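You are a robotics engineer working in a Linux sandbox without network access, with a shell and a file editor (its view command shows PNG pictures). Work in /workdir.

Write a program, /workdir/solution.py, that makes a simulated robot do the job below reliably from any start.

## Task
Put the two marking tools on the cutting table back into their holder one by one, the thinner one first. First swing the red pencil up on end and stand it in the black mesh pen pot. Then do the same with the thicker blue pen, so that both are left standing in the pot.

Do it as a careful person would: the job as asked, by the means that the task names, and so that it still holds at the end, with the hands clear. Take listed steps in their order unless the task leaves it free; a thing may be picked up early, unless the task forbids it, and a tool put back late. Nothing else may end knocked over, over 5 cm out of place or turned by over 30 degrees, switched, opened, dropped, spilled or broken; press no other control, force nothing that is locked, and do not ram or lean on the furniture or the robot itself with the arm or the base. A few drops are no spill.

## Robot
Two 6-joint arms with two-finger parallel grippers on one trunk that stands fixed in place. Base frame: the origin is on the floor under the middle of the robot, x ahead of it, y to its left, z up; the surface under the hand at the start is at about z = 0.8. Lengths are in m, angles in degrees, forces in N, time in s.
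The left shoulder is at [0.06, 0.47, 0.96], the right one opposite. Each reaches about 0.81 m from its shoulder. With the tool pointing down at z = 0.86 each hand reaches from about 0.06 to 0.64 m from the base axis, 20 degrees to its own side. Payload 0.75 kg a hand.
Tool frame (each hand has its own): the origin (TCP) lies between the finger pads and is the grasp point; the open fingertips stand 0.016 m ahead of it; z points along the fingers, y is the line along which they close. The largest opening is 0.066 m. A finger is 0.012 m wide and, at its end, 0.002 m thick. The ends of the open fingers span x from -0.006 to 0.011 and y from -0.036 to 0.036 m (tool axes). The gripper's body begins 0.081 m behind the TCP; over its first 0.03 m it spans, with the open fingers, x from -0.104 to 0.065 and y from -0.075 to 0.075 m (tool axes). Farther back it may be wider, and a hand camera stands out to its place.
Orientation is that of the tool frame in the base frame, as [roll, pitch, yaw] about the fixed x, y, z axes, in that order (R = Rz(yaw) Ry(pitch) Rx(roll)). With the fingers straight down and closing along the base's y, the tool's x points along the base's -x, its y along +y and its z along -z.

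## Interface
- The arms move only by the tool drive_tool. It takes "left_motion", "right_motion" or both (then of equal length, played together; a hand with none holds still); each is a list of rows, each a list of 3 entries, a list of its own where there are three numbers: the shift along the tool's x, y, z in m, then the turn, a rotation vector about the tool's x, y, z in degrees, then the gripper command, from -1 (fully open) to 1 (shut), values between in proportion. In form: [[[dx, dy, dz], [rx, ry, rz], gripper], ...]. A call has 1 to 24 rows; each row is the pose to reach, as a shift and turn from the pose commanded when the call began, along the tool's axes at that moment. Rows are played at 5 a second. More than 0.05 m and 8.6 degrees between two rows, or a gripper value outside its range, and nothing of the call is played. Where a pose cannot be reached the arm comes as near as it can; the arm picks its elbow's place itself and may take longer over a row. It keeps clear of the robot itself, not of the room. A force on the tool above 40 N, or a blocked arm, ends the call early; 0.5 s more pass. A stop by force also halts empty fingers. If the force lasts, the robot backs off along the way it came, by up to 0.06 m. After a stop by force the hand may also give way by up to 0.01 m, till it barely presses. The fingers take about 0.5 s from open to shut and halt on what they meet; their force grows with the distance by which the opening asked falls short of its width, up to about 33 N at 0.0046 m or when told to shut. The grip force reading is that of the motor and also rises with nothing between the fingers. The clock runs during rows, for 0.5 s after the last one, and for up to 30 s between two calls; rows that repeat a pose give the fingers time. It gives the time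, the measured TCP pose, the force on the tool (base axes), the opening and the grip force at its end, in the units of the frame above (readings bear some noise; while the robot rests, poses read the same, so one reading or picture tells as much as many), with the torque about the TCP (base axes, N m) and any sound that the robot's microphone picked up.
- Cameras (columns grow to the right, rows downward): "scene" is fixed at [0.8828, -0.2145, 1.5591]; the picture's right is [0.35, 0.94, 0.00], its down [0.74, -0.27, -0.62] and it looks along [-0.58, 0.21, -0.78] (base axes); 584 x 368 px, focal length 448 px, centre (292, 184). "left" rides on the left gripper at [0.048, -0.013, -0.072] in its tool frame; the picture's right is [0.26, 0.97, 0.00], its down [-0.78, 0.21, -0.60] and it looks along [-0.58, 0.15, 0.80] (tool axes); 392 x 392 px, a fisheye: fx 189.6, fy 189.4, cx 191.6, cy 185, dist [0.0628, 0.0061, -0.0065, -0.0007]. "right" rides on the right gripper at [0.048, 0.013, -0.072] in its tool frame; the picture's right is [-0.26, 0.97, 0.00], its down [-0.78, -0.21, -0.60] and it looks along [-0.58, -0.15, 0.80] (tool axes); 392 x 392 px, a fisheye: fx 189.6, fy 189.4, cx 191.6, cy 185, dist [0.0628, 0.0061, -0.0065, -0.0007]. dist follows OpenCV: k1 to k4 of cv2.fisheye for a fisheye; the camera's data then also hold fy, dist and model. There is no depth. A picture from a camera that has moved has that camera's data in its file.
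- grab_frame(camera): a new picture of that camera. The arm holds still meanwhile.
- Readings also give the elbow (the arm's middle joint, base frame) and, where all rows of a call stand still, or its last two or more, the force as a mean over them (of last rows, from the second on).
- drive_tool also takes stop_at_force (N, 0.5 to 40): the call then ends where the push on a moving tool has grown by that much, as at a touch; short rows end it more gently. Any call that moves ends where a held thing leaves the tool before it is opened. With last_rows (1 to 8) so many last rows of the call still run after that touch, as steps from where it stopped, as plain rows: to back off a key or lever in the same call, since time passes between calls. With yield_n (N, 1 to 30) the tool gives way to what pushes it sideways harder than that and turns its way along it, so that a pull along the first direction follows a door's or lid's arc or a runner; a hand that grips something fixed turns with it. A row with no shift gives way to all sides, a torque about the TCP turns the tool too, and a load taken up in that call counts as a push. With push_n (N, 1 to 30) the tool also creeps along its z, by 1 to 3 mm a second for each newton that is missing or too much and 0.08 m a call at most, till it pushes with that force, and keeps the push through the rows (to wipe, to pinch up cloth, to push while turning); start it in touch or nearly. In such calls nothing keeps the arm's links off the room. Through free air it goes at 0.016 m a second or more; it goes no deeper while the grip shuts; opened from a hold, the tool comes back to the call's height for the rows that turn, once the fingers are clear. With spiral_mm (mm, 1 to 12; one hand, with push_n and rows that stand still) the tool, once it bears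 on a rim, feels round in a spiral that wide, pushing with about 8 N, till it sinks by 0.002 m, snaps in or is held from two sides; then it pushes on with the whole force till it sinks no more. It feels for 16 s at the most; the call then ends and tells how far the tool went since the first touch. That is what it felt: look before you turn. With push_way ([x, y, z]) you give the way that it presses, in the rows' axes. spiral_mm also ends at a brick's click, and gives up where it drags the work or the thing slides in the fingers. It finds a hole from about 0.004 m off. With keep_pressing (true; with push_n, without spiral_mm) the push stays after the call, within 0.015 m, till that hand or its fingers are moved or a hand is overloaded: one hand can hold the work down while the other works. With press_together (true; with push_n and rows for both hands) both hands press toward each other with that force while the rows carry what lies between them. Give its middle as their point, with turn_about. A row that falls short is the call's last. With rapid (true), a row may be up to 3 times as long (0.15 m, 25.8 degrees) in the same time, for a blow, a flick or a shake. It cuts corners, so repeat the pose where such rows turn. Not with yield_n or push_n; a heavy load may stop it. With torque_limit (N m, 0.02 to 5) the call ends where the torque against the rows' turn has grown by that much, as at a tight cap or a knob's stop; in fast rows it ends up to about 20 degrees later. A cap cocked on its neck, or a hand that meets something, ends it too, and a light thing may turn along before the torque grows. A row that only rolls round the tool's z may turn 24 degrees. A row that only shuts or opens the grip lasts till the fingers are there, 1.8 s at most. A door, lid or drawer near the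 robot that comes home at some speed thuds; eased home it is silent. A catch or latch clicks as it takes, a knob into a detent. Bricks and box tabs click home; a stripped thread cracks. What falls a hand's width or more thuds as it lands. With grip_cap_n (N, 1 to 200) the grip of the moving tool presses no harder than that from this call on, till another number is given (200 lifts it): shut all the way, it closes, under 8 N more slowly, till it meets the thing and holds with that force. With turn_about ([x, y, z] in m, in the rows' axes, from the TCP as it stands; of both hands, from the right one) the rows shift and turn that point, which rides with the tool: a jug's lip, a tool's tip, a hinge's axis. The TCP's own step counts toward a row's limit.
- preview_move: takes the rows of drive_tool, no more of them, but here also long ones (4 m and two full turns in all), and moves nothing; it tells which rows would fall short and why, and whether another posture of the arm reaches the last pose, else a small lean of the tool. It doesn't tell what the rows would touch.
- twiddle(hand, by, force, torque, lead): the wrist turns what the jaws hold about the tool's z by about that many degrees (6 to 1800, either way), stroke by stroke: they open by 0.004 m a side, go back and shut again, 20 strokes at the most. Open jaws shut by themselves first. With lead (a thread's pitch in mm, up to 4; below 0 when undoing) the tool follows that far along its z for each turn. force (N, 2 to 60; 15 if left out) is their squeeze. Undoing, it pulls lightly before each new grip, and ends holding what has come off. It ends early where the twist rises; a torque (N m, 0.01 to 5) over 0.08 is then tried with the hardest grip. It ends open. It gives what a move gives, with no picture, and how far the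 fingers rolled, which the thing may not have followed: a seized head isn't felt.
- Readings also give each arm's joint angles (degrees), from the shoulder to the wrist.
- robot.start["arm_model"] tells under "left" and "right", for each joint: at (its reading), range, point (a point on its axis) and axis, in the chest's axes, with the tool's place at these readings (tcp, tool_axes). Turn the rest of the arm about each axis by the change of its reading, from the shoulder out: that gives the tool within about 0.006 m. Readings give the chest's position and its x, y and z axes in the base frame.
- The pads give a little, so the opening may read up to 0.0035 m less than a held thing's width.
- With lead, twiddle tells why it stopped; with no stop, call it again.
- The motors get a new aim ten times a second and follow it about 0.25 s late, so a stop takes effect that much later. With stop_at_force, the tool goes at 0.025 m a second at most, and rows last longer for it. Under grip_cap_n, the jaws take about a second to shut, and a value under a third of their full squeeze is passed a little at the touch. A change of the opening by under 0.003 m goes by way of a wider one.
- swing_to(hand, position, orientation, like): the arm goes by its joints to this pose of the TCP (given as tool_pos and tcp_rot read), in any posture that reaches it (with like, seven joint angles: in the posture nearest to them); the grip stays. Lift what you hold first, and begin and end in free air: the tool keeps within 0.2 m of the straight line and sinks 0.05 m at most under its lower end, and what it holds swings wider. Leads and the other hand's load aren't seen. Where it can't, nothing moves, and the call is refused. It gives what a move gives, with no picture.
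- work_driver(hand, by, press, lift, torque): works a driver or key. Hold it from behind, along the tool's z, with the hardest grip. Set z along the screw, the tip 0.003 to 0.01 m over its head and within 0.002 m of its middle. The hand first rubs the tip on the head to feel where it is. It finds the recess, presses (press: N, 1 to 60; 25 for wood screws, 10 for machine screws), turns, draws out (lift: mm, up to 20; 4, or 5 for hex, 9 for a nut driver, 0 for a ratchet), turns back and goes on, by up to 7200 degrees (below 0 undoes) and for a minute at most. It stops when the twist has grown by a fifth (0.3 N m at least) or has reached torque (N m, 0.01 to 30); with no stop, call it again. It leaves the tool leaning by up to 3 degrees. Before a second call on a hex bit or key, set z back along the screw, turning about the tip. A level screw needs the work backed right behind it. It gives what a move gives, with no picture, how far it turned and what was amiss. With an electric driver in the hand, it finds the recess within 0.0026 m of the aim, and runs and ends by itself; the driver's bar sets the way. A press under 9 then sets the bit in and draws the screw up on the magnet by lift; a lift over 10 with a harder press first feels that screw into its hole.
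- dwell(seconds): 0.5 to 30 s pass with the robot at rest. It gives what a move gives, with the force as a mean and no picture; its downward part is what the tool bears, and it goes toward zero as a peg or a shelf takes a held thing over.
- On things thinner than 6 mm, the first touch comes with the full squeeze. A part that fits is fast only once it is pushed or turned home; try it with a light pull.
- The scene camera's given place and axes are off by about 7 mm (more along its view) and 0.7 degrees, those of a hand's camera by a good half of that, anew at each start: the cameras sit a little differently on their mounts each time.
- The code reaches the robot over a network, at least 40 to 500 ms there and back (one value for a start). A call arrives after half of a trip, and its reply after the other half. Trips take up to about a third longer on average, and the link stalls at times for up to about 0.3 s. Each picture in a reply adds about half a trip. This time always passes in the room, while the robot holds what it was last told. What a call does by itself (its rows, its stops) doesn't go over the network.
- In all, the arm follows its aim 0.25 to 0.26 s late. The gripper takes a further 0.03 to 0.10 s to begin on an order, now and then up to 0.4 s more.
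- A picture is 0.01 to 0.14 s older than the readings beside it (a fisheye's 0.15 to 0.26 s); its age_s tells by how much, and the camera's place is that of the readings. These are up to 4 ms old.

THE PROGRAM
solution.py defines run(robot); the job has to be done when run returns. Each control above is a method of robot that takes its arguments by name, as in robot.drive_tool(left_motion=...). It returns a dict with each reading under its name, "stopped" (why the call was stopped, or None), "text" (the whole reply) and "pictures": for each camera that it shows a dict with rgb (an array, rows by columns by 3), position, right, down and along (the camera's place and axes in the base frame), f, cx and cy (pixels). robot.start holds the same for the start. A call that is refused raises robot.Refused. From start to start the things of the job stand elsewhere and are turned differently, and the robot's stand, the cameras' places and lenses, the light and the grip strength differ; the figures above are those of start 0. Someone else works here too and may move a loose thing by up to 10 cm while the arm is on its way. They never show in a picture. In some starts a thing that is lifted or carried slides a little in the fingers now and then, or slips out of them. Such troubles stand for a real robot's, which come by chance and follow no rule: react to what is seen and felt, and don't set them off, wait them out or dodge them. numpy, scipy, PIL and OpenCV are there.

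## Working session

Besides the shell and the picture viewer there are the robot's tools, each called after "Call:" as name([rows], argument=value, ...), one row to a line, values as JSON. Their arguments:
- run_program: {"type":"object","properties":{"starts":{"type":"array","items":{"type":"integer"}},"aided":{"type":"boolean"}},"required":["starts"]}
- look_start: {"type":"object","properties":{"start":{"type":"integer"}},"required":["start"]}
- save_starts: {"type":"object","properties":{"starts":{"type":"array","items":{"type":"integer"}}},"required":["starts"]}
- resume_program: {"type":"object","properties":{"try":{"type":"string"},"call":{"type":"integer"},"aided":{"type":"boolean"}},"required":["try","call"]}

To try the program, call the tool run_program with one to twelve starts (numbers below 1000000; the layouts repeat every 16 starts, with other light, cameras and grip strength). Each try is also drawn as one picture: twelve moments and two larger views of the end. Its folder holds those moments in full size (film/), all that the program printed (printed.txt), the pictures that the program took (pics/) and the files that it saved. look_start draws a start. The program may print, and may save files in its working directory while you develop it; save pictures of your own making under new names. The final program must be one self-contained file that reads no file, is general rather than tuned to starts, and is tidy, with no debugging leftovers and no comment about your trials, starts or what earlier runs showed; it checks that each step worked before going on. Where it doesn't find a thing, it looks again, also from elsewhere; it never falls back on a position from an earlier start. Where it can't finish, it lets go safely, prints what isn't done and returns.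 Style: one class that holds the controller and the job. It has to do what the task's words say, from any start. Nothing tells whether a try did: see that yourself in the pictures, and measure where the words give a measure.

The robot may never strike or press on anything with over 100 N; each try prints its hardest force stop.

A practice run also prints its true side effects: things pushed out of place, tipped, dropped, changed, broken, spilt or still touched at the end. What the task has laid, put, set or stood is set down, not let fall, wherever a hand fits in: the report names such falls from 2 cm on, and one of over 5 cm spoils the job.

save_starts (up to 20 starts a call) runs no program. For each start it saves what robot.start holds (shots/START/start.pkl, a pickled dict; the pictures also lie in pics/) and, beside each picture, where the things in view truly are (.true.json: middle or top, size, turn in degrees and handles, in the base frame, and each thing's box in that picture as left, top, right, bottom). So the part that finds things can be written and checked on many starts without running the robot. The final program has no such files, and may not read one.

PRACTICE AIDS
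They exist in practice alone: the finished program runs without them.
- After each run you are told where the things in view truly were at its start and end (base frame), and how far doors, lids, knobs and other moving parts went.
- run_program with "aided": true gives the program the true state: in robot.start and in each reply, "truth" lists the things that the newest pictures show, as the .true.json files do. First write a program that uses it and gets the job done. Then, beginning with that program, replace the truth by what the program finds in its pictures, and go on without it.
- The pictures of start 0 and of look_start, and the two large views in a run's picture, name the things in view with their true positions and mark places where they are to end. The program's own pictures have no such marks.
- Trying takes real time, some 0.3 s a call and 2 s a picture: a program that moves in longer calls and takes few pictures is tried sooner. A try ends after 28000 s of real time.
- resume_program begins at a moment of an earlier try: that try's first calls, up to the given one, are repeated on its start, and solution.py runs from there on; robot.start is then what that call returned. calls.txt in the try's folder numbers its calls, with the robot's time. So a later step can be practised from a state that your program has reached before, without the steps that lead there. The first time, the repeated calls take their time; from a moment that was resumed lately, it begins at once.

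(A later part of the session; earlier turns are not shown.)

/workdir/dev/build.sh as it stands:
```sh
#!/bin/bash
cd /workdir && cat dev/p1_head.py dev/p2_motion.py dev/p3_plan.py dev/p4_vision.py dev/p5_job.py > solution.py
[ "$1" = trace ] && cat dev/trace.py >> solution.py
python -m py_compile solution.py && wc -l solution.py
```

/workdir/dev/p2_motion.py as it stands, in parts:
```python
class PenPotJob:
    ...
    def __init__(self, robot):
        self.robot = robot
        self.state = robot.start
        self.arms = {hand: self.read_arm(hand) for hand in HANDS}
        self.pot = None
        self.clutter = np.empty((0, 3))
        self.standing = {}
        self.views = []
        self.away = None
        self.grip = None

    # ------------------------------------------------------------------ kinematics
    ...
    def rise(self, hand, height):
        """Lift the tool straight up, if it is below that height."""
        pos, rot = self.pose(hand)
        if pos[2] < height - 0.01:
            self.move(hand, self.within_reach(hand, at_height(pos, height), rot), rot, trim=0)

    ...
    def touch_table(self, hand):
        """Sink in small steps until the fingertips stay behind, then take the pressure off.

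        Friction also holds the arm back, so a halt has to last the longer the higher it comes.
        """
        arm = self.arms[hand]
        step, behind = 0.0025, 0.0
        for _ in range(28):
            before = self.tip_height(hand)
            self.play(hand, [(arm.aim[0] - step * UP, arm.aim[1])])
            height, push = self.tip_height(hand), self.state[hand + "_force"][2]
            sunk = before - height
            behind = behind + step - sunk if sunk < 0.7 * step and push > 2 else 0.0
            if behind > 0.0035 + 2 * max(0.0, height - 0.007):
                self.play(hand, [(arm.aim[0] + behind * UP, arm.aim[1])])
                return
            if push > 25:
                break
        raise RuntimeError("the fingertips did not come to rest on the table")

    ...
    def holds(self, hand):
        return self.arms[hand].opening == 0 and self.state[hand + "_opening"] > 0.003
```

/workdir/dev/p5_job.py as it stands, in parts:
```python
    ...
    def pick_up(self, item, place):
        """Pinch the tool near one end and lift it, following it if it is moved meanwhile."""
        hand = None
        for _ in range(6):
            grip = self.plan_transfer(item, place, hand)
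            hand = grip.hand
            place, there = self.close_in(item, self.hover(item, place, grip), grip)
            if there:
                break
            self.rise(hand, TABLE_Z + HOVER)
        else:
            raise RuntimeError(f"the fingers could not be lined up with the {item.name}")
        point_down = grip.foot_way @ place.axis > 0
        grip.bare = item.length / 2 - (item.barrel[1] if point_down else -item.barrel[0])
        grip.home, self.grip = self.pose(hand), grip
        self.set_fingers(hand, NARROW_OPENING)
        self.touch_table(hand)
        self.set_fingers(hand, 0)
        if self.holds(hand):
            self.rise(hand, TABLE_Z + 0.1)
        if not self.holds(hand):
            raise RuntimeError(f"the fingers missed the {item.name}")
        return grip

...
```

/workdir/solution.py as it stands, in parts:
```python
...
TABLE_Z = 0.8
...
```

```bash
cd /workdir; grep -v "look#\|standing\| pot \[\[\| pot None" runs/011_start35/notes.txt | cut -c1-260
```

```text
1.8  lying pencil place[586, 175, 804] 83 true [584, 193, 804] -98.0 z[0.8, 0.808]
1.8  lying pen place[411, -148, 805] 117 true [409, -135, 805] 120.0 z[0.8, 0.81]
1.8 PLAN grip left way -97 roll 0 axis 20/0 len 132 drift [0, 0, 0] cost 0.4 [18, 55, 50, 21, 72, 95]
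11.2  lying pencil place[584, 191, 804] 83 true [584, 193, 804] -98.0 z[0.8, 0.808]
15.8  lying pencil place[583, 192, 804] 83 true [584, 193, 804] -98.0 z[0.8, 0.808]
17.6  lying pencil place[584, 193, 804] 84 true [584, 193, 804] -98.0 z[0.8, 0.808]
31.7  touched 24.0/5 22.4/6 19.9/6 17.9/5 15.6/6 13.8/5 10.4/5 7.5/5 5.0/5 1.4/4 1.2/9 1.1/10 1.1/5
31.7  lying pencil place[584, 192, 804] 84 true [584, 193, 804] -98.0 z[0.8, 0.808]
33.7  fingers 0.018 0.0186 tip 1.2 [-20.0, 5.7, 2.6]
37.1  touched 1.2/3 1.2/6 1.1/10 1.2/4
38.7  fingers 0 0.0062 tip 1.2 [-9.3, 3.3, 5.7]
40.8 FAIL in pick_up the fingers missed the pencil
42.3  fingers 0.032 0.0319 tip 84.0 [4.9, -1.9, -6.6]
44.0 LET GO
66.4  lying pencil place[596, 192, 804] -103 true [595, 209, 804] -103.0 z[0.799, 0.809]
66.4  lying pen place[411, -148, 805] 117 true [409, -135, 805] 120.0 z[0.8, 0.81]
66.4 PLAN grip left way -103 roll 10 axis 20/0 len 132 drift [0, 0, 0] cost 1.3 [16, 50, 60, 22, 61, 82]
72.5  lying pencil place[595, 206, 804] -103 true [595, 209, 804] -103.0 z[0.799, 0.809]
74.8  lying pencil place[594, 208, 804] -102 true [595, 209, 804] -103.0 z[0.799, 0.809]
76.5  lying pencil place[594, 208, 804] -102 true [595, 209, 804] -103.0 z[0.799, 0.809]
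89.5  touched 24.7/5 22.3/5 19.6/6 17.4/4 13.3/6 12.5/6 8.6/5 6.4/6 4.7/7 4.6/10 4.4/16 4.4/8
89.5  lying pencil place[593, 207, 804] -102 true [595, 209, 804] -103.0 z[0.799, 0.809]
91.8  fingers 0.018 0.0183 tip 3.1 [5.3, -0.6, 6.3]
95.5  touched 3.1/6 3.1/10 3.1/11 3.1/6
97.0  fingers 0 0.0059 tip 3.0 [-20.2, 5.0, 3.7]
110.5 PRESENT plan az -8 way 20 lean 20 spot [0, 0, 51] cost 1.2 q [54, 10, 104, -86, 42, 104]
110.5  fit 2 True
110.5  measured 2 grip left way -103 roll 10 axis 21/0 len 134 drift [16, 9, -1] cost 1.3 foot-pot [16, 3, 143] err [3, -1, -4]
114.0  fit 2 True
114.0  measured 2 grip left way -103 roll 10 axis 21/0 len 136 drift [15, 9, -2] cost 1.3 foot-pot [0, 0, 119] err [2, -1, -7]
117.7  fit 2 True
117.7  measured 2 grip left way -103 roll 10 axis 22/0 len 137 drift [14, 9, -2] cost 1.3 foot-pot [0, 0, 79] err [2, 0, -7]
123.9  before release foot-pot [-14, -5, 6] true [490, 129, 892] -159.0 z[0.809, 0.975] true [409, -135, 805] 120.0 z[0.8, 0.81] true [477, 123, 849] 135.0 z[0.8, 0.898]
126.2  fingers 0.032 0.0325 tip 136.1 [2.6, -3.2, 2.2]
138.7  lying pen place[411, -148, 805] 117 true [409, -135, 805] 120.0 z[0.8, 0.81]
138.7 PLAN grip right way 117 roll 0 axis 20/0 len 117 drift [0, 0, 0] cost 0.0 [28, 33, 92, 24, 57, 78]
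144.0  lying pen place[400, -137, 805] 118 true [409, -135, 805] 120.0 z[0.8, 0.81]
147.4  lying pen place[405, -138, 805] 117 true [409, -135, 805] 120.0 z[0.8, 0.81]
149.2  lying pen place[406, -137, 805] 117 true [409, -135, 805] 120.0 z[0.8, 0.81]
162.4  touched 25.2/5 22.6/6 20.0/6 17.5/5 15.1/6 13.0/5 10.4/5 7.6/6 5.4/6 4.0/6 4.0/11 4.0/7
162.4  lying pen place[407, -137, 805] 117 true [409, -135, 805] 120.0 z[0.8, 0.81]
164.3  fingers 0.018 0.0186 tip 3.3 [-9.4, -6.1, 7.0]
167.7  touched 3.3/7 3.3/11 3.3/14 3.2/8
169.3  fingers 0 0.009 tip 3.3 [-9.2, -4.7, 2.5]
182.1 PRESENT plan az 34 way 40 lean 10 spot [-13, 13, 51] cost 2.8 q [63, 41, 56, -62, 31, 69]
182.1  fit 2 True
182.1  measured 2 grip right way 117 roll 0 axis 63/-1 len 117 drift [1, 5, 0] cost 0.0 foot-pot [53, 64, 179] err [3, 1, 4]
186.3 FAIL in present the right hand cannot stand the pen in the pot
211.3  touched 26.6/5 25.0/6 20.9/5 19.1/6 15.5/5 14.5/5 11.3/5 8.9/6 6.3/6 5.1/7 4.7/10 4.5/12 4.5/6
212.9  fingers 0.032 0.0316 tip 3.8 [4.7, 1.2, 5.9]
215.4 LET GO
237.3  lying pen place[408, -140, 805] 120 true [404, -128, 806] 119.0 z[0.798, 0.813]
237.3 PLAN grip right way 120 roll 0 axis 20/0 len 117 drift [0, 0, 0] cost 0.0 [29, 34, 90, 24, 58, 76]
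242.8  lying pen place[396, -129, 805] 116 true [404, -128, 806] 119.0 z[0.798, 0.813]
245.1  lying pen place[400, -130, 805] 115 true [404, -128, 806] 119.0 z[0.798, 0.813]
246.8  lying pen place[401, -129, 805] 115 true [404, -128, 806] 119.0 z[0.798, 0.813]
259.9  touched 23.9/6 21.2/5 18.1/6 15.6/6 12.8/6 10.3/4 8.0/5 5.7/5 3.7/8 3.7/11 3.7/13 3.6/8
259.9  lying pen place[402, -129, 805] 115 true [404, -128, 806] 119.0 z[0.798, 0.813]
261.8  fingers 0.018 0.0183 tip 3.3 [-1.9, -2.4, 5.1]
265.2  touched 3.3/5 3.3/10 3.3/15 3.3/6
266.8  fingers 0 0.0115 tip 3.3 [-2.6, -2.7, 5.0]
279.6 PRESENT plan az 34 way 40 lean 10 spot [-13, 13, 51] cost 2.8 q [63, 41, 56, -62, 31, 69]
279.6  fit 2 True
279.6  measured 2 grip right way 120 roll 0 axis 18/-2 len 116 drift [-7, -3, 0] cost 0.0 foot-pot [-22, 6, 148] err [2, 0, -2]
283.1  fit 2 True
283.1  measured 2 grip right way 120 roll 0 axis 17/-3 len 117 drift [-8, -2, 0] cost 0.0 foot-pot [-14, 13, 119] err [2, 0, -2]
285.7  fit 2 True
285.7  measured 2 grip right way 120 roll 0 axis 18/-4 len 119 drift [-10, -2, -1] cost 0.0 foot-pot [-14, 12, 79] err [1, 0, -3]
291.7  before release foot-pot [-20, 7, 3] true [493, 125, 875] -162.0 z[0.803, 0.947] true [468, 139, 878] -141.0 z[0.807, 0.949] true [477, 123, 849] 135.0 z[0.8, 0.898]
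293.6  fingers 0.032 0.0325 tip 118.2 [0.8, 0.7, 3.5]
```

```bash
cd /workdir && grep -v "look#\|standing\| pot \[\[\| pot None" runs/011_start16/notes.txt | cut -c1-260 | head -24; echo; grep -h touched runs/011_*/notes.txt | cut -c1-240
```

```text
1.9  lying pencil place[449, 174, 804] 150 true [457, 178, 804] 149.0 z[0.8, 0.808]
1.9  lying pen place[502, -258, 805] 153 true [502, -246, 805] 155.0 z[0.8, 0.81]
1.9 PLAN grip left way -30 roll 10 axis 20/0 len 132 drift [0, 0, 0] cost 1.2 [45, 22, 113, -29, 30, -144]
14.7  lying pencil place[463, 168, 804] 149 true [457, 178, 804] 149.0 z[0.8, 0.808]
17.3  lying pencil place[450, 174, 804] 149 true [457, 178, 804] 149.0 z[0.8, 0.808]
19.3  lying pencil place[448, 175, 804] 149 true [457, 178, 804] 149.0 z[0.8, 0.808]
32.2  touched 24.0/5 21.5/6 19.0/6 15.9/6 13.4/6 11.3/6 8.7/6 7.6/10 7.5/14 7.3/20 7.5/10
32.2  lying pencil place[447, 176, 804] 149 true [457, 178, 804] 149.0 z[0.8, 0.808]
34.3  fingers 0.018 0.0175 tip 6.6 [-0.9, 1.6, 3.6]
37.9  touched 6.6/4 5.8/8 5.7/13 5.7/5
39.6  fingers 0 0.0054 tip 5.6 [-1.1, -1.8, 6.7]
41.4 FAIL in pick_up the fingers missed the pencil
43.0  fingers 0.032 0.032 tip 87.4 [-0.4, 0.6, -8.2]
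44.8 LET GO
71.3  lying pencil place[441, 185, 804] -32 true [449, 190, 804] 148.0 z[0.799, 0.809]
71.3  lying pen None true [502, -246, 805] 155.0 z[0.8, 0.81]
71.3 PLAN grip left way 148 roll 0 axis 10/0 len 132 drift [0, 0, 0] cost 0.7 [36, 51, 56, 1, 83, 4]
77.9  lying pencil place[439, 181, 804] -31 true [449, 190, 804] 148.0 z[0.799, 0.809]
80.3  lying pencil place[441, 180, 804] -31 true [449, 190, 804] 148.0 z[0.799, 0.809]
82.2  lying pencil place[441, 180, 804] -30 true [449, 190, 804] 148.0 z[0.799, 0.809]
97.5  touched 21.9/5 18.9/5 16.9/4 14.9/6 12.0/4 8.7/4 6.4/5 4.8/6 2.6/6 0.1/5 -0.2/11 -0.3/13 -0.2/8
97.5  lying pencil place[441, 180, 804] -31 true [449, 190, 804] 148.0 z[0.799, 0.809]
99.5  fingers 0.018 0.019 tip -0.2 [15.5, -11.5, 10.4]
103.2  touched -0.2/10 -0.2/12 -0.3/15 0.1/5

32.2  touched 24.0/5 21.5/6 19.0/6 15.9/6 13.4/6 11.3/6 8.7/6 7.6/10 7.5/14 7.3/20 7.5/10
37.9  touched 6.6/4 5.8/8 5.7/13 5.7/5
97.5  touched 21.9/5 18.9/5 16.9/4 14.9/6 12.0/4 8.7/4 6.4/5 4.8/6 2.6/6 0.1/5 -0.2/11 -0.3/13 -0.2/8
103.2  touched -0.2/10 -0.2/12 -0.3/15 0.1/5
191.4  touched 25.6/5 23.3/5 20.9/6 18.0/5 15.7/5 13.1/5 11.0/6 7.6/5 5.5/5 2.4/6 0.6/6 0.3/10 0.2/14 0.2/9
197.0  touched -0.1/6 -0.2/10 -0.3/15 -0.2/7
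31.3  touched 21.8/4 19.4/5 16.8/6 14.4/5 12.2/5 9.0/5 7.3/5 3.5/5 0.9/6 0.9/9 0.8/13 0.9/7
36.1  touched 0.8/5 0.8/8 0.7/14 0.8/7
99.5  touched 24.3/5 22.1/4 20.1/5 17.6/5 15.1/6 12.2/6 9.5/6 7.8/6 4.4/5 2.9/6 2.8/10 2.5/14 2.6/7
104.3  touched 2.4/3 2.3/7 2.2/12 2.3/5
48.3  touched 24.6/-7 23.5/-3 23.9/-4 22.0/-3 22.5/-1 21.8/-1 20.4/-0 18.3/-1 18.6/1 18.7/1 19.4/2 19.0/3 16.6/3 16.5/3 16.4/5 16.4/5 15.5/6 12.8/5 9.3/5 8.1/6 5.7/5 4.4/8 4.4/9 4.4/8
53.1  touched 4.3/6 4.2/7 4.1/12 4.2/7
115.4  touched 21.3/5 19.9/4 17.7/5 16.3/5 13.8/6 11.9/5 9.5/5 7.0/6 4.8/5 1.9/5 1.7/9 1.5/13 1.7/7
120.2  touched 1.7/5 1.6/6 1.5/9 1.7/3
170.0  touched 24.2/5 21.3/6 19.1/5 17.1/6 13.8/5 12.0/5 9.5/5 6.2/6 3.5/5 1.9/6 1.8/9 1.6/11 1.7/6
174.8  touched 1.6/5 1.6/7 1.5/9 1.6/6
37.1  touched 24.3/5 21.4/5 18.5/6 15.4/5 12.7/5 11.0/4 8.4/4 5.6/4 3.2/6 0.9/7 0.9/10 0.8/15 0.9/6
42.9  touched 0.9/7 0.8/12 0.9/15 1.0/7
113.2  touched 24.4/5 21.3/5 18.6/5 16.6/6 14.6/5 10.7/6 8.2/6 6.3/5 3.3/7 2.8/8 2.7/14 2.7/6
119.0  touched 2.5/6 2.4/9 2.3/13 2.4/6
32.1  touched 25.7/6 23.4/5 21.2/7 18.5/6 14.8/6 12.8/5 10.5/6 8.2/5 5.6/6 2.8/6 2.7/12 2.6/15 2.7/8
36.6  touched 2.8/4 2.7/8 2.6/12 2.7/5
94.7  touched 24.6/6 21.7/7 19.7/5 16.7/7 14.7/7 12.3/6 9.9/7 7.4/6 5.4/5 3.0/6 2.2/9 2.0/13 2.1/8
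99.2  touched 2.0/8 1.7/9 1.7/12 1.7/7
166.0  touched 22.5/5 21.3/5 18.4/5 16.4/5 11.4/4 10.2/6 6.3/5 2.8/3 2.6/5 2.6/9 2.7/4
170.6  touched 2.1/4 2.0/6 2.0/8 2.0/5
31.7  touched 24.0/5 22.4/6 19.9/6 17.9/5 15.6/6 13.8/5 10.4/5 7.5/5 5.0/5 1.4/4 1.2/9 1.1/10 1.1/5
37.1  touched 1.2/3 1.2/6 1.1/10 1.2/4
89.5  touched 24.7/5 22.3/5 19.6/6 17.4/4 13.3/6 12.5/6 8.6/5 6.4/6 4.7/7 4.6/10 4.4/16 4.4/8
95.5  touched 3.1/6 3.1/10 3.1/11 3.1/6
162.4  touched 25.2/5 22.6/6 20.0/6 17.5/5 15.1/6 13.0/5 10.4/5 7.6/6 5.4/6 4.0/6 4.0/11 4.0/7
167.7  touched 3.3/7 3.3/11 3.3/14 3.2/8
211.3  touched 26.6/5 25.0/6 20.9/5 19.1/6 15.5/5 14.5/5 11.3/5 8.9/6 6.3/6 5.1/7 4.7/10 4.5/12 4.5/6
259.9  touched 23.9/6 21.2/5 18.1/6 15.6/6 12.8/6 10.3/4 8.0/5 5.7/5 3.7/8 3.7/11 3.7/13 3.6/8
265.2  touched 3.3/5 3.3/10 3.3/15 3.3/6
43.6  touched 25.1/-5 23.5/-4 24.1/-4 23.8/-3 24.3/-2 23.3/-2 23.4/-1 20.7/-1 21.2/1 20.8/1 18.0/1 18.0/2 18.0/2 16.9/2 17.0/4 15.3/3 15.0/4 14.1/4 14.3/6 12.1/6 9.9/5 6.8/5 5.0/6 4.5/8 4.3/12 4.3/8
48.1  touched 4.4/6 4.2/10 4.2/11 4.3/7
105.5  touched 24.7/6 21.3/5 18.2/5 15.5/5 13.6/5 11.5/5 8.1/6 6.0/5 3.5/5 1.8/7 1.6/10 1.6/11 1.7/7
110.0  touched 1.6/6 1.5/7 1.4/11 1.4/7
54.8  touched 26.0/-4 24.4/-4 23.9/-4 23.4/-4 20.2/-5 20.4/-4 20.3/-3 19.4/-2 16.1/-3 16.3/-2 16.7/-0 16.2/-1 16.4/0 16.7/1 17.5/2 17.4/4 15.7/4 15.6/6 12.3/5 10.9/5 6.9/5 4.8/6 4.6/7 4.5/9 4.5/5
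59.8  touched 4.3/4 4.2/6 4.2/7 4.2/5
126.1  touched 23.1/5 21.1/6 17.7/6 13.4/4 12.1/4 8.6/4 7.2/5 6.2/5 3.4/5 1.8/6 1.6/10 1.4/13 1.6/10
131.1  touched 1.5/7 1.4/10 1.4/8 1.5/8
```

```bash
cd /workdir && cat > /tmp/edit4.py <<'EOF'
def sub(path, old, new):
    s=open(path).read(); assert s.count(old)==1,(path,old,s.count(old)); open(path,'w').write(s.replace(old,new))
sub('dev/p2_motion.py','for _ in range(28):','for _ in range(36):')
sub('dev/p2_motion.py','''self.state[hand + "_opening"] > 0.003

''','''self.state[hand + "_opening"] > 0.003

    def check_hold(self, hand, item):
        if not self.holds(hand):
            raise RuntimeError(f"the {item.name} is not in the {hand} fingers")

''')
sub('dev/p5_job.py','''        if self.holds(hand):
            self.rise(hand, TABLE_Z + 0.1)
        if not self.holds(hand):
            raise RuntimeError(f"the fingers missed the {item.name}")
''','''        self.check_hold(hand, item)
        self.rise(hand, TABLE_Z + 0.1)
        self.check_hold(hand, item)
''')
sub('dev/p5_job.py','''        if not self.holds(hand):
            raise RuntimeError(f"the {item.name} has left the fingers")
''','''        self.check_hold(hand, item)
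''')
sub('dev/p2_motion.py','''        self.pot = None
        self.clutter = np.empty((0, 3))
        self.standing = {}
        self.views = []
        self.away = None
        self.grip = None
''','''        self.pot = None                  # the point on the table under the pot's middle
        self.clutter = np.empty((0, 3))  # points on the other things on the table
        self.standing = {}               # points on the tools in the pot, from the pot's place
        self.views = []                  # what was seen of the pot since it was last worked at
        self.away = None                 # the way to lean a tool to leave room for the next
        self.grip = None                 # how the tool in hand is held
''')
EOF
python /tmp/edit4.py && dev/build.sh && cp solution.py dev/sol_final1.py && python - <<'EOF'
import ast,re
s=open('/workdir/solution.py').read(); t=ast.parse(s)
names=[n.name for n in ast.walk(t) if isinstance(n,ast.FunctionDef)]+[x.id for n in t.body if isinstance(n,ast.Assign) for tt in n.targets for x in ast.walk(tt) if isinstance(x,ast.Name)]+['itertools','ndimage','least_squares','Rotation','cv2','SimpleNamespace']
print([n for n in names if len(re.findall(r'\b'+n+r'\b',s))<2])
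print(max(len(l) for l in s.splitlines()), re.findall(r'open\(|pickle|truth|trial|start \d',s))
EOF
```

```text
1051 solution.py
['__init__']
102 []
```

Call:
run_program(starts=[100,101,102,103,104,105,106,107])

```text
start 100: the program ran to its end; ended at 140 s after 107 calls; force stops 0; side effects: none; picture: runs/012_start100/film.png
truly, at the start (base frame, m): pencil middle [0.347, 0.159, 0.804], turned -13.0 degrees; pen middle [0.546, -0.235, 0.805], turned 127.0 degrees; pen pot middle [0.529, -0.013, 0.849], turned -48.0 degrees; clothes brush middle [0.34, 0.355, 0.816], turned -78.0 degrees
truly, at the end (base frame, m): pencil middle [0.544, -0.023, 0.876], turned -5.0 degrees; pen pot top [0.529, -0.013, 0.804], turned -48.0 degrees; pen middle [0.533, -0.01, 0.863], turned 169.0 degrees; clothes brush middle [0.34, 0.355, 0.816], turned -78.0 degrees
The pencil stands in the pot.
The pen stands in the pot.

start 101: the program ran to its end; ended at 177 s after 113 calls; force stops 0; side effects: none; picture: runs/012_start101/film.png
truly, at the start (base frame, m): pencil middle [0.418, 0.154, 0.804], turned -172.0 degrees; pen pot top [0.546, -0.006, 0.804], turned -75.0 degrees; pen middle [0.482, -0.28, 0.805], turned -120.0 degrees; clothes brush middle [0.34, 0.355, 0.816], turned -78.0 degrees; pen pot middle [0.546, -0.006, 0.849], turned -75.0 degrees
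truly, at the end (base frame, m): pencil middle [0.562, -0.014, 0.876], turned 0.0 degrees; pen pot top [0.546, -0.006, 0.804], turned -75.0 degrees; pen middle [0.553, -0.002, 0.862], turned -6.0 degrees; clothes brush middle [0.34, 0.355, 0.816], turned -78.0 degrees
The pencil stands in the pot.
The pen stands in the pot.

start 102: the program ran to its end; ended at 145 s after 117 calls; force stops 0; side effects: none; picture: runs/012_start102/film.png
truly, at the start (base frame, m): pencil middle [0.512, 0.184, 0.804], turned 137.0 degrees; pen pot top [0.518, -0.008, 0.804], turned 131.0 degrees; pen middle [0.507, -0.159, 0.805], turned 112.0 degrees; clothes brush middle [0.34, 0.355, 0.816], turned -78.0 degrees; pen pot middle [0.518, -0.008, 0.849], turned 131.0 degrees
truly, at the end (base frame, m): pencil middle [0.53, -0.02, 0.876], turned -23.0 degrees; pen pot top [0.518, -0.008, 0.804], turned 131.0 degrees; pen middle [0.524, -0.007, 0.863], turned 156.0 degrees; clothes brush middle [0.34, 0.355, 0.816], turned -78.0 degrees
The pencil stands in the pot.
The pen stands in the pot.

start 103: the program ran to its end; ended at 182 s after 109 calls; force stops 0; side effects: none; picture: runs/012_start103/film.png
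truly, at the start (base frame, m): pencil middle [0.451, 0.094, 0.804], turned 152.0 degrees; pen pot top [0.54, -0.031, 0.804], turned 179.0 degrees; pen middle [0.536, -0.159, 0.805], turned 163.0 degrees; pen pot middle [0.54, -0.031, 0.849], turned 179.0 degrees; clothes brush middle [0.34, 0.355, 0.816], turned -78.0 degrees
truly, at the end (base frame, m): pencil middle [0.557, -0.031, 0.876], turned 11.0 degrees; pen pot top [0.54, -0.031, 0.804], turned 179.0 degrees; pen middle [0.547, -0.021, 0.863], turned 4.0 degrees; clothes brush middle [0.34, 0.355, 0.816], turned -78.0 degrees
The pencil stands in the pot.
The pen stands in the pot.

start 104: the program ran to its end; ended at 166 s after 113 calls; force stops 0; side effects: none; picture: runs/012_start104/film.png
truly, at the start (base frame, m): pencil middle [0.44, 0.23, 0.804], turned -171.0 degrees; pen pot top [0.569, 0.021, 0.804], turned -111.0 degrees; pen middle [0.37, -0.147, 0.805], turned -6.0 degrees; clothes brush middle [0.34, 0.355, 0.816], turned -78.0 degrees; pen pot middle [0.569, 0.021, 0.849], turned -111.0 degrees
truly, at the end (base frame, m): pencil middle [0.584, 0.018, 0.875], turned -174.0 degrees; pen pot top [0.569, 0.021, 0.804], turned -111.0 degrees; pen middle [0.577, 0.031, 0.864], turned -7.0 degrees; clothes brush middle [0.34, 0.355, 0.816], turned -78.0 degrees
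The pencil stands in the pot.
The pen stands in the pot.

start 105: the program ran to its end; ended at 154 s after 122 calls; force stops 0; side effects: none; picture: runs/012_start105/film.png
truly, at the start (base frame, m): pencil middle [0.439, 0.131, 0.804], turned 51.0 degrees; pen pot top [0.493, -0.009, 0.804], turned 131.0 degrees; pen middle [0.527, -0.152, 0.805], turned 176.0 degrees; pen pot middle [0.493, -0.009, 0.849], turned 131.0 degrees; clothes brush middle [0.34, 0.355, 0.816], turned -78.0 degrees
truly, at the end (base frame, m): pencil middle [0.508, -0.004, 0.876], turned 14.0 degrees; pen pot top [0.493, -0.009, 0.804], turned 131.0 degrees; pen middle [0.514, -0.015, 0.87], turned 27.0 degrees; clothes brush middle [0.34, 0.355, 0.816], turned -78.0 degrees
The pencil stands in the pot.
The pen stands in the pot.

start 106: the program ran to its end; ended at 151 s after 104 calls; force stops 0; side effects: none; picture: runs/012_start106/film.png
truly, at the start (base frame, m): pencil middle [0.416, 0.191, 0.804], turned 142.0 degrees; pen pot top [0.578, -0.1, 0.804], turned -95.0 degrees; pen middle [0.6, -0.216, 0.805], turned 161.0 degrees; clothes brush middle [0.39, 0.355, 0.816], turned -78.0 degrees; pen pot middle [0.578, -0.1, 0.849], turned -95.0 degrees
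truly, at the end (base frame, m): pencil middle [0.594, -0.105, 0.875], turned -175.0 degrees; pen pot top [0.578, -0.1, 0.804], turned -95.0 degrees; pen middle [0.598, -0.091, 0.87], turned -18.0 degrees; clothes brush middle [0.39, 0.355, 0.816], turned -78.0 degrees
The pencil stands in the pot.
The pen stands in the pot.

start 107: the program ran to its end; ended at 126 s after 99 calls; force stops 0; side effects: none; picture: runs/012_start107/film.png
truly, at the start (base frame, m): pencil middle [0.368, 0.042, 0.804], turned 54.0 degrees; pen pot top [0.501, -0.109, 0.804], turned 75.0 degrees; pen middle [0.363, -0.278, 0.805], turned -168.0 degrees; pen pot middle [0.501, -0.109, 0.849], turned 75.0 degrees; clothes brush middle [0.34, 0.305, 0.816], turned -78.0 degrees
truly, at the end (base frame, m): pencil middle [0.516, -0.103, 0.876], turned 17.0 degrees; pen pot top [0.501, -0.109, 0.804], turned 75.0 degrees; pen middle [0.51, -0.116, 0.866], turned -139.0 degrees; clothes brush middle [0.34, 0.305, 0.816], turned -78.0 degrees
The pencil stands in the pot.
The pen stands in the pot.
```

View /workdir/runs/012_start105/film.png

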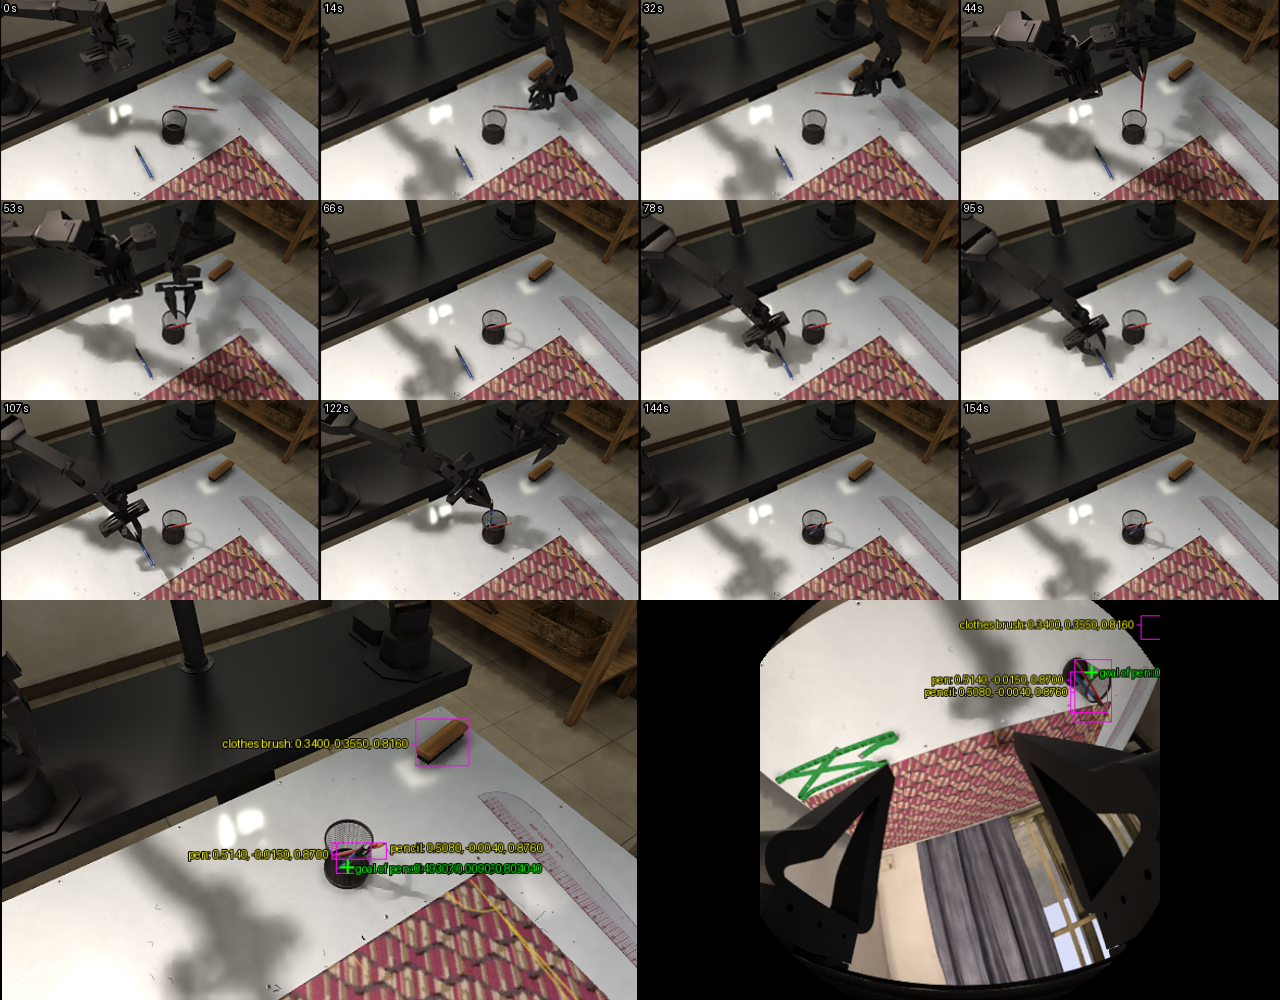

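Call:
run_program(starts=[108,109,110,111,112,113,114,115])

```text
start 108: the program ran to its end; ended at 139 s after 109 calls; force stops 0; side effects: none; picture: runs/013_start108/film.png
truly, at the start (base frame, m): pencil middle [0.514, 0.089, 0.804], turned 44.0 degrees; pen pot top [0.515, -0.163, 0.804], turned -23.0 degrees; pen middle [0.568, -0.308, 0.805], turned -61.0 degrees; pen pot middle [0.515, -0.163, 0.849], turned -23.0 degrees; clothes brush middle [0.34, 0.355, 0.816], turned -78.0 degrees
truly, at the end (base frame, m): pencil middle [0.53, -0.159, 0.875], turned -155.0 degrees; pen pot top [0.515, -0.163, 0.804], turned -23.0 degrees; pen middle [0.53, -0.146, 0.871], turned 4.0 degrees; clothes brush middle [0.34, 0.355, 0.816], turned -78.0 degrees; pen pot middle [0.515, -0.163, 0.849], turned -23.0 degrees
The pencil stands in the pot.
The pen stands in the pot.

start 109: the program ran to its end; ended at 184 s after 108 calls; force stops 0; side effects: none; picture: runs/013_start109/film.png
truly, at the start (base frame, m): pencil middle [0.411, 0.292, 0.804], turned 95.0 degrees; pen pot top [0.555, -0.014, 0.804], turned 170.0 degrees; pen middle [0.358, -0.214, 0.805], turned 128.0 degrees; pen pot middle [0.555, -0.014, 0.849], turned 170.0 degrees; clothes brush middle [0.34, 0.405, 0.816], turned -78.0 degrees
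truly, at the end (base frame, m): pencil middle [0.563, 0.002, 0.875], turned -146.0 degrees; pen pot top [0.555, -0.014, 0.804], turned 170.0 degrees; pen middle [0.562, -0.015, 0.863], turned -135.0 degrees; clothes brush middle [0.34, 0.405, 0.816], turned -78.0 degrees
The pencil stands in the pot.
The pen stands in the pot.

start 110: the program ran to its end; ended at 177 s after 114 calls; force stops 0; side effects: none; picture: runs/013_start110/film.png
truly, at the start (base frame, m): pencil middle [0.319, 0.158, 0.804], turned 36.0 degrees; pen middle [0.509, -0.18, 0.805], turned -104.0 degrees; pen pot middle [0.521, 0.03, 0.849], turned -32.0 degrees; clothes brush middle [0.34, 0.355, 0.816], turned -78.0 degrees
truly, at the end (base frame, m): pencil middle [0.537, 0.031, 0.876], turned 20.0 degrees; pen pot top [0.521, 0.03, 0.804], turned -32.0 degrees; pen middle [0.526, 0.04, 0.863], turned 12.0 degrees; clothes brush middle [0.34, 0.355, 0.816], turned -78.0 degrees
The pencil stands in the pot.
The pen stands in the pot.

start 111: the program ran to its end; ended at 154 s after 115 calls; force stops 0; side effects: none; picture: runs/013_start111/film.png
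truly, at the start (base frame, m): pencil middle [0.497, 0.091, 0.804], turned 70.0 degrees; pen pot top [0.48, -0.05, 0.804], turned -90.0 degrees; pen middle [0.5, -0.157, 0.805], turned 159.0 degrees; pen pot middle [0.48, -0.05, 0.849], turned -90.0 degrees; clothes brush middle [0.34, 0.355, 0.816], turned -78.0 degrees
truly, at the end (base frame, m): pencil middle [0.497, -0.06, 0.877], turned 7.0 degrees; pen pot top [0.48, -0.05, 0.804], turned -90.0 degrees; pen middle [0.486, -0.041, 0.864], turned 168.0 degrees; clothes brush middle [0.34, 0.355, 0.816], turned -78.0 degrees
The pencil stands in the pot.
The pen stands in the pot.

start 112: the program ran to its end; ended at 161 s after 119 calls; force stops 0; side effects: none; picture: runs/013_start112/film.png
truly, at the start (base frame, m): pencil middle [0.457, 0.178, 0.804], turned 149.0 degrees; pen pot top [0.53, 0.022, 0.804], turned 161.0 degrees; pen middle [0.502, -0.246, 0.805], turned 155.0 degrees; clothes brush middle [0.34, 0.355, 0.816], turned -78.0 degrees; pen pot middle [0.53, 0.022, 0.849], turned 161.0 degrees
truly, at the end (base frame, m): pencil middle [0.546, 0.016, 0.876], turned -174.0 degrees; pen pot top [0.53, 0.022, 0.804], turned 161.0 degrees; pen middle [0.538, 0.029, 0.863], turned -8.0 degrees; clothes brush middle [0.34, 0.355, 0.816], turned -78.0 degrees
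The pencil stands in the pot.
The pen stands in the pot.

start 113: the program ran to its end; ended at 133 s after 113 calls; force stops 0; side effects: none; picture: runs/013_start113/film.png
truly, at the start (base frame, m): pencil middle [0.335, 0.044, 0.804], turned 36.0 degrees; pen pot top [0.551, -0.081, 0.804], turned -17.0 degrees; pen middle [0.474, -0.172, 0.805], turned 170.0 degrees; clothes brush middle [0.34, 0.305, 0.816], turned -78.0 degrees; pen pot middle [0.551, -0.081, 0.849], turned -17.0 degrees
truly, at the end (base frame, m): pencil middle [0.567, -0.086, 0.876], turned 2.0 degrees; pen pot top [0.551, -0.081, 0.804], turned -17.0 degrees; pen middle [0.559, -0.074, 0.863], turned -9.0 degrees; clothes brush middle [0.34, 0.305, 0.816], turned -78.0 degrees
The pencil stands in the pot.
The pen stands in the pot.

start 114: the program ran to its end; ended at 160 s after 109 calls; force stops 0; side effects: none; picture: runs/013_start114/film.png
truly, at the start (base frame, m): pencil middle [0.436, 0.053, 0.804], turned 97.0 degrees; pen pot top [0.556, 0.063, 0.804], turned 31.0 degrees; pen middle [0.477, -0.158, 0.805], turned -20.0 degrees; pen pot middle [0.556, 0.063, 0.849], turned 31.0 degrees; clothes brush middle [0.34, 0.405, 0.816], turned -78.0 degrees
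truly, at the end (base frame, m): pencil middle [0.568, 0.076, 0.876], turned 22.0 degrees; pen pot top [0.556, 0.063, 0.804], turned 31.0 degrees; pen middle [0.568, 0.055, 0.864], turned -140.0 degrees; clothes brush middle [0.34, 0.405, 0.816], turned -78.0 degrees
The pencil stands in the pot.
The pen stands in the pot.

start 115: the program ran to its end; ended at 163 s after 112 calls; force stops 0; side effects: none; picture: runs/013_start115/film.png
truly, at the start (base frame, m): pencil middle [0.584, 0.193, 0.804], turned -98.0 degrees; pen pot top [0.477, 0.123, 0.804], turned 135.0 degrees; pen middle [0.409, -0.135, 0.805], turned 120.0 degrees; pen pot middle [0.477, 0.123, 0.849], turned 135.0 degrees; clothes brush middle [0.34, 0.455, 0.816], turned -78.0 degrees
truly, at the end (base frame, m): pencil middle [0.493, 0.124, 0.875], turned -163.0 degrees; pen pot top [0.477, 0.123, 0.804], turned 135.0 degrees; pen middle [0.48, 0.136, 0.864], turned -173.0 degrees; clothes brush middle [0.34, 0.455, 0.816], turned -78.0 degrees; pen pot middle [0.477, 0.123, 0.849], turned 135.0 degrees
The pencil stands in the pot.
The pen stands in the pot.
```

```bash
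cd /workdir; cat > dev/ends.py <<'EOF'
import sys,glob,cv2,numpy as np
tiles=[]
for d in sorted(sum([glob.glob(f'/workdir/runs/{r}_start*') for r in sys.argv[1:]],[])):
    im=cv2.imread(sorted(glob.glob(d+'/film/11_*.png'))[0]); im=cv2.resize(im,(468,295),interpolation=cv2.INTER_AREA)
    cv2.putText(im,d.split('start')[-1],(5,20),0,0.7,(0,255,255),2); tiles.append(im)
while len(tiles)%4: tiles.append(np.zeros_like(tiles[0]))
cv2.imwrite('/tmp/ends.png',np.vstack([np.hstack(tiles[i:i+4]) for i in range(0,len(tiles),4)]))
EOF
python dev/ends.py 012 013
```

```text
(no output)
```

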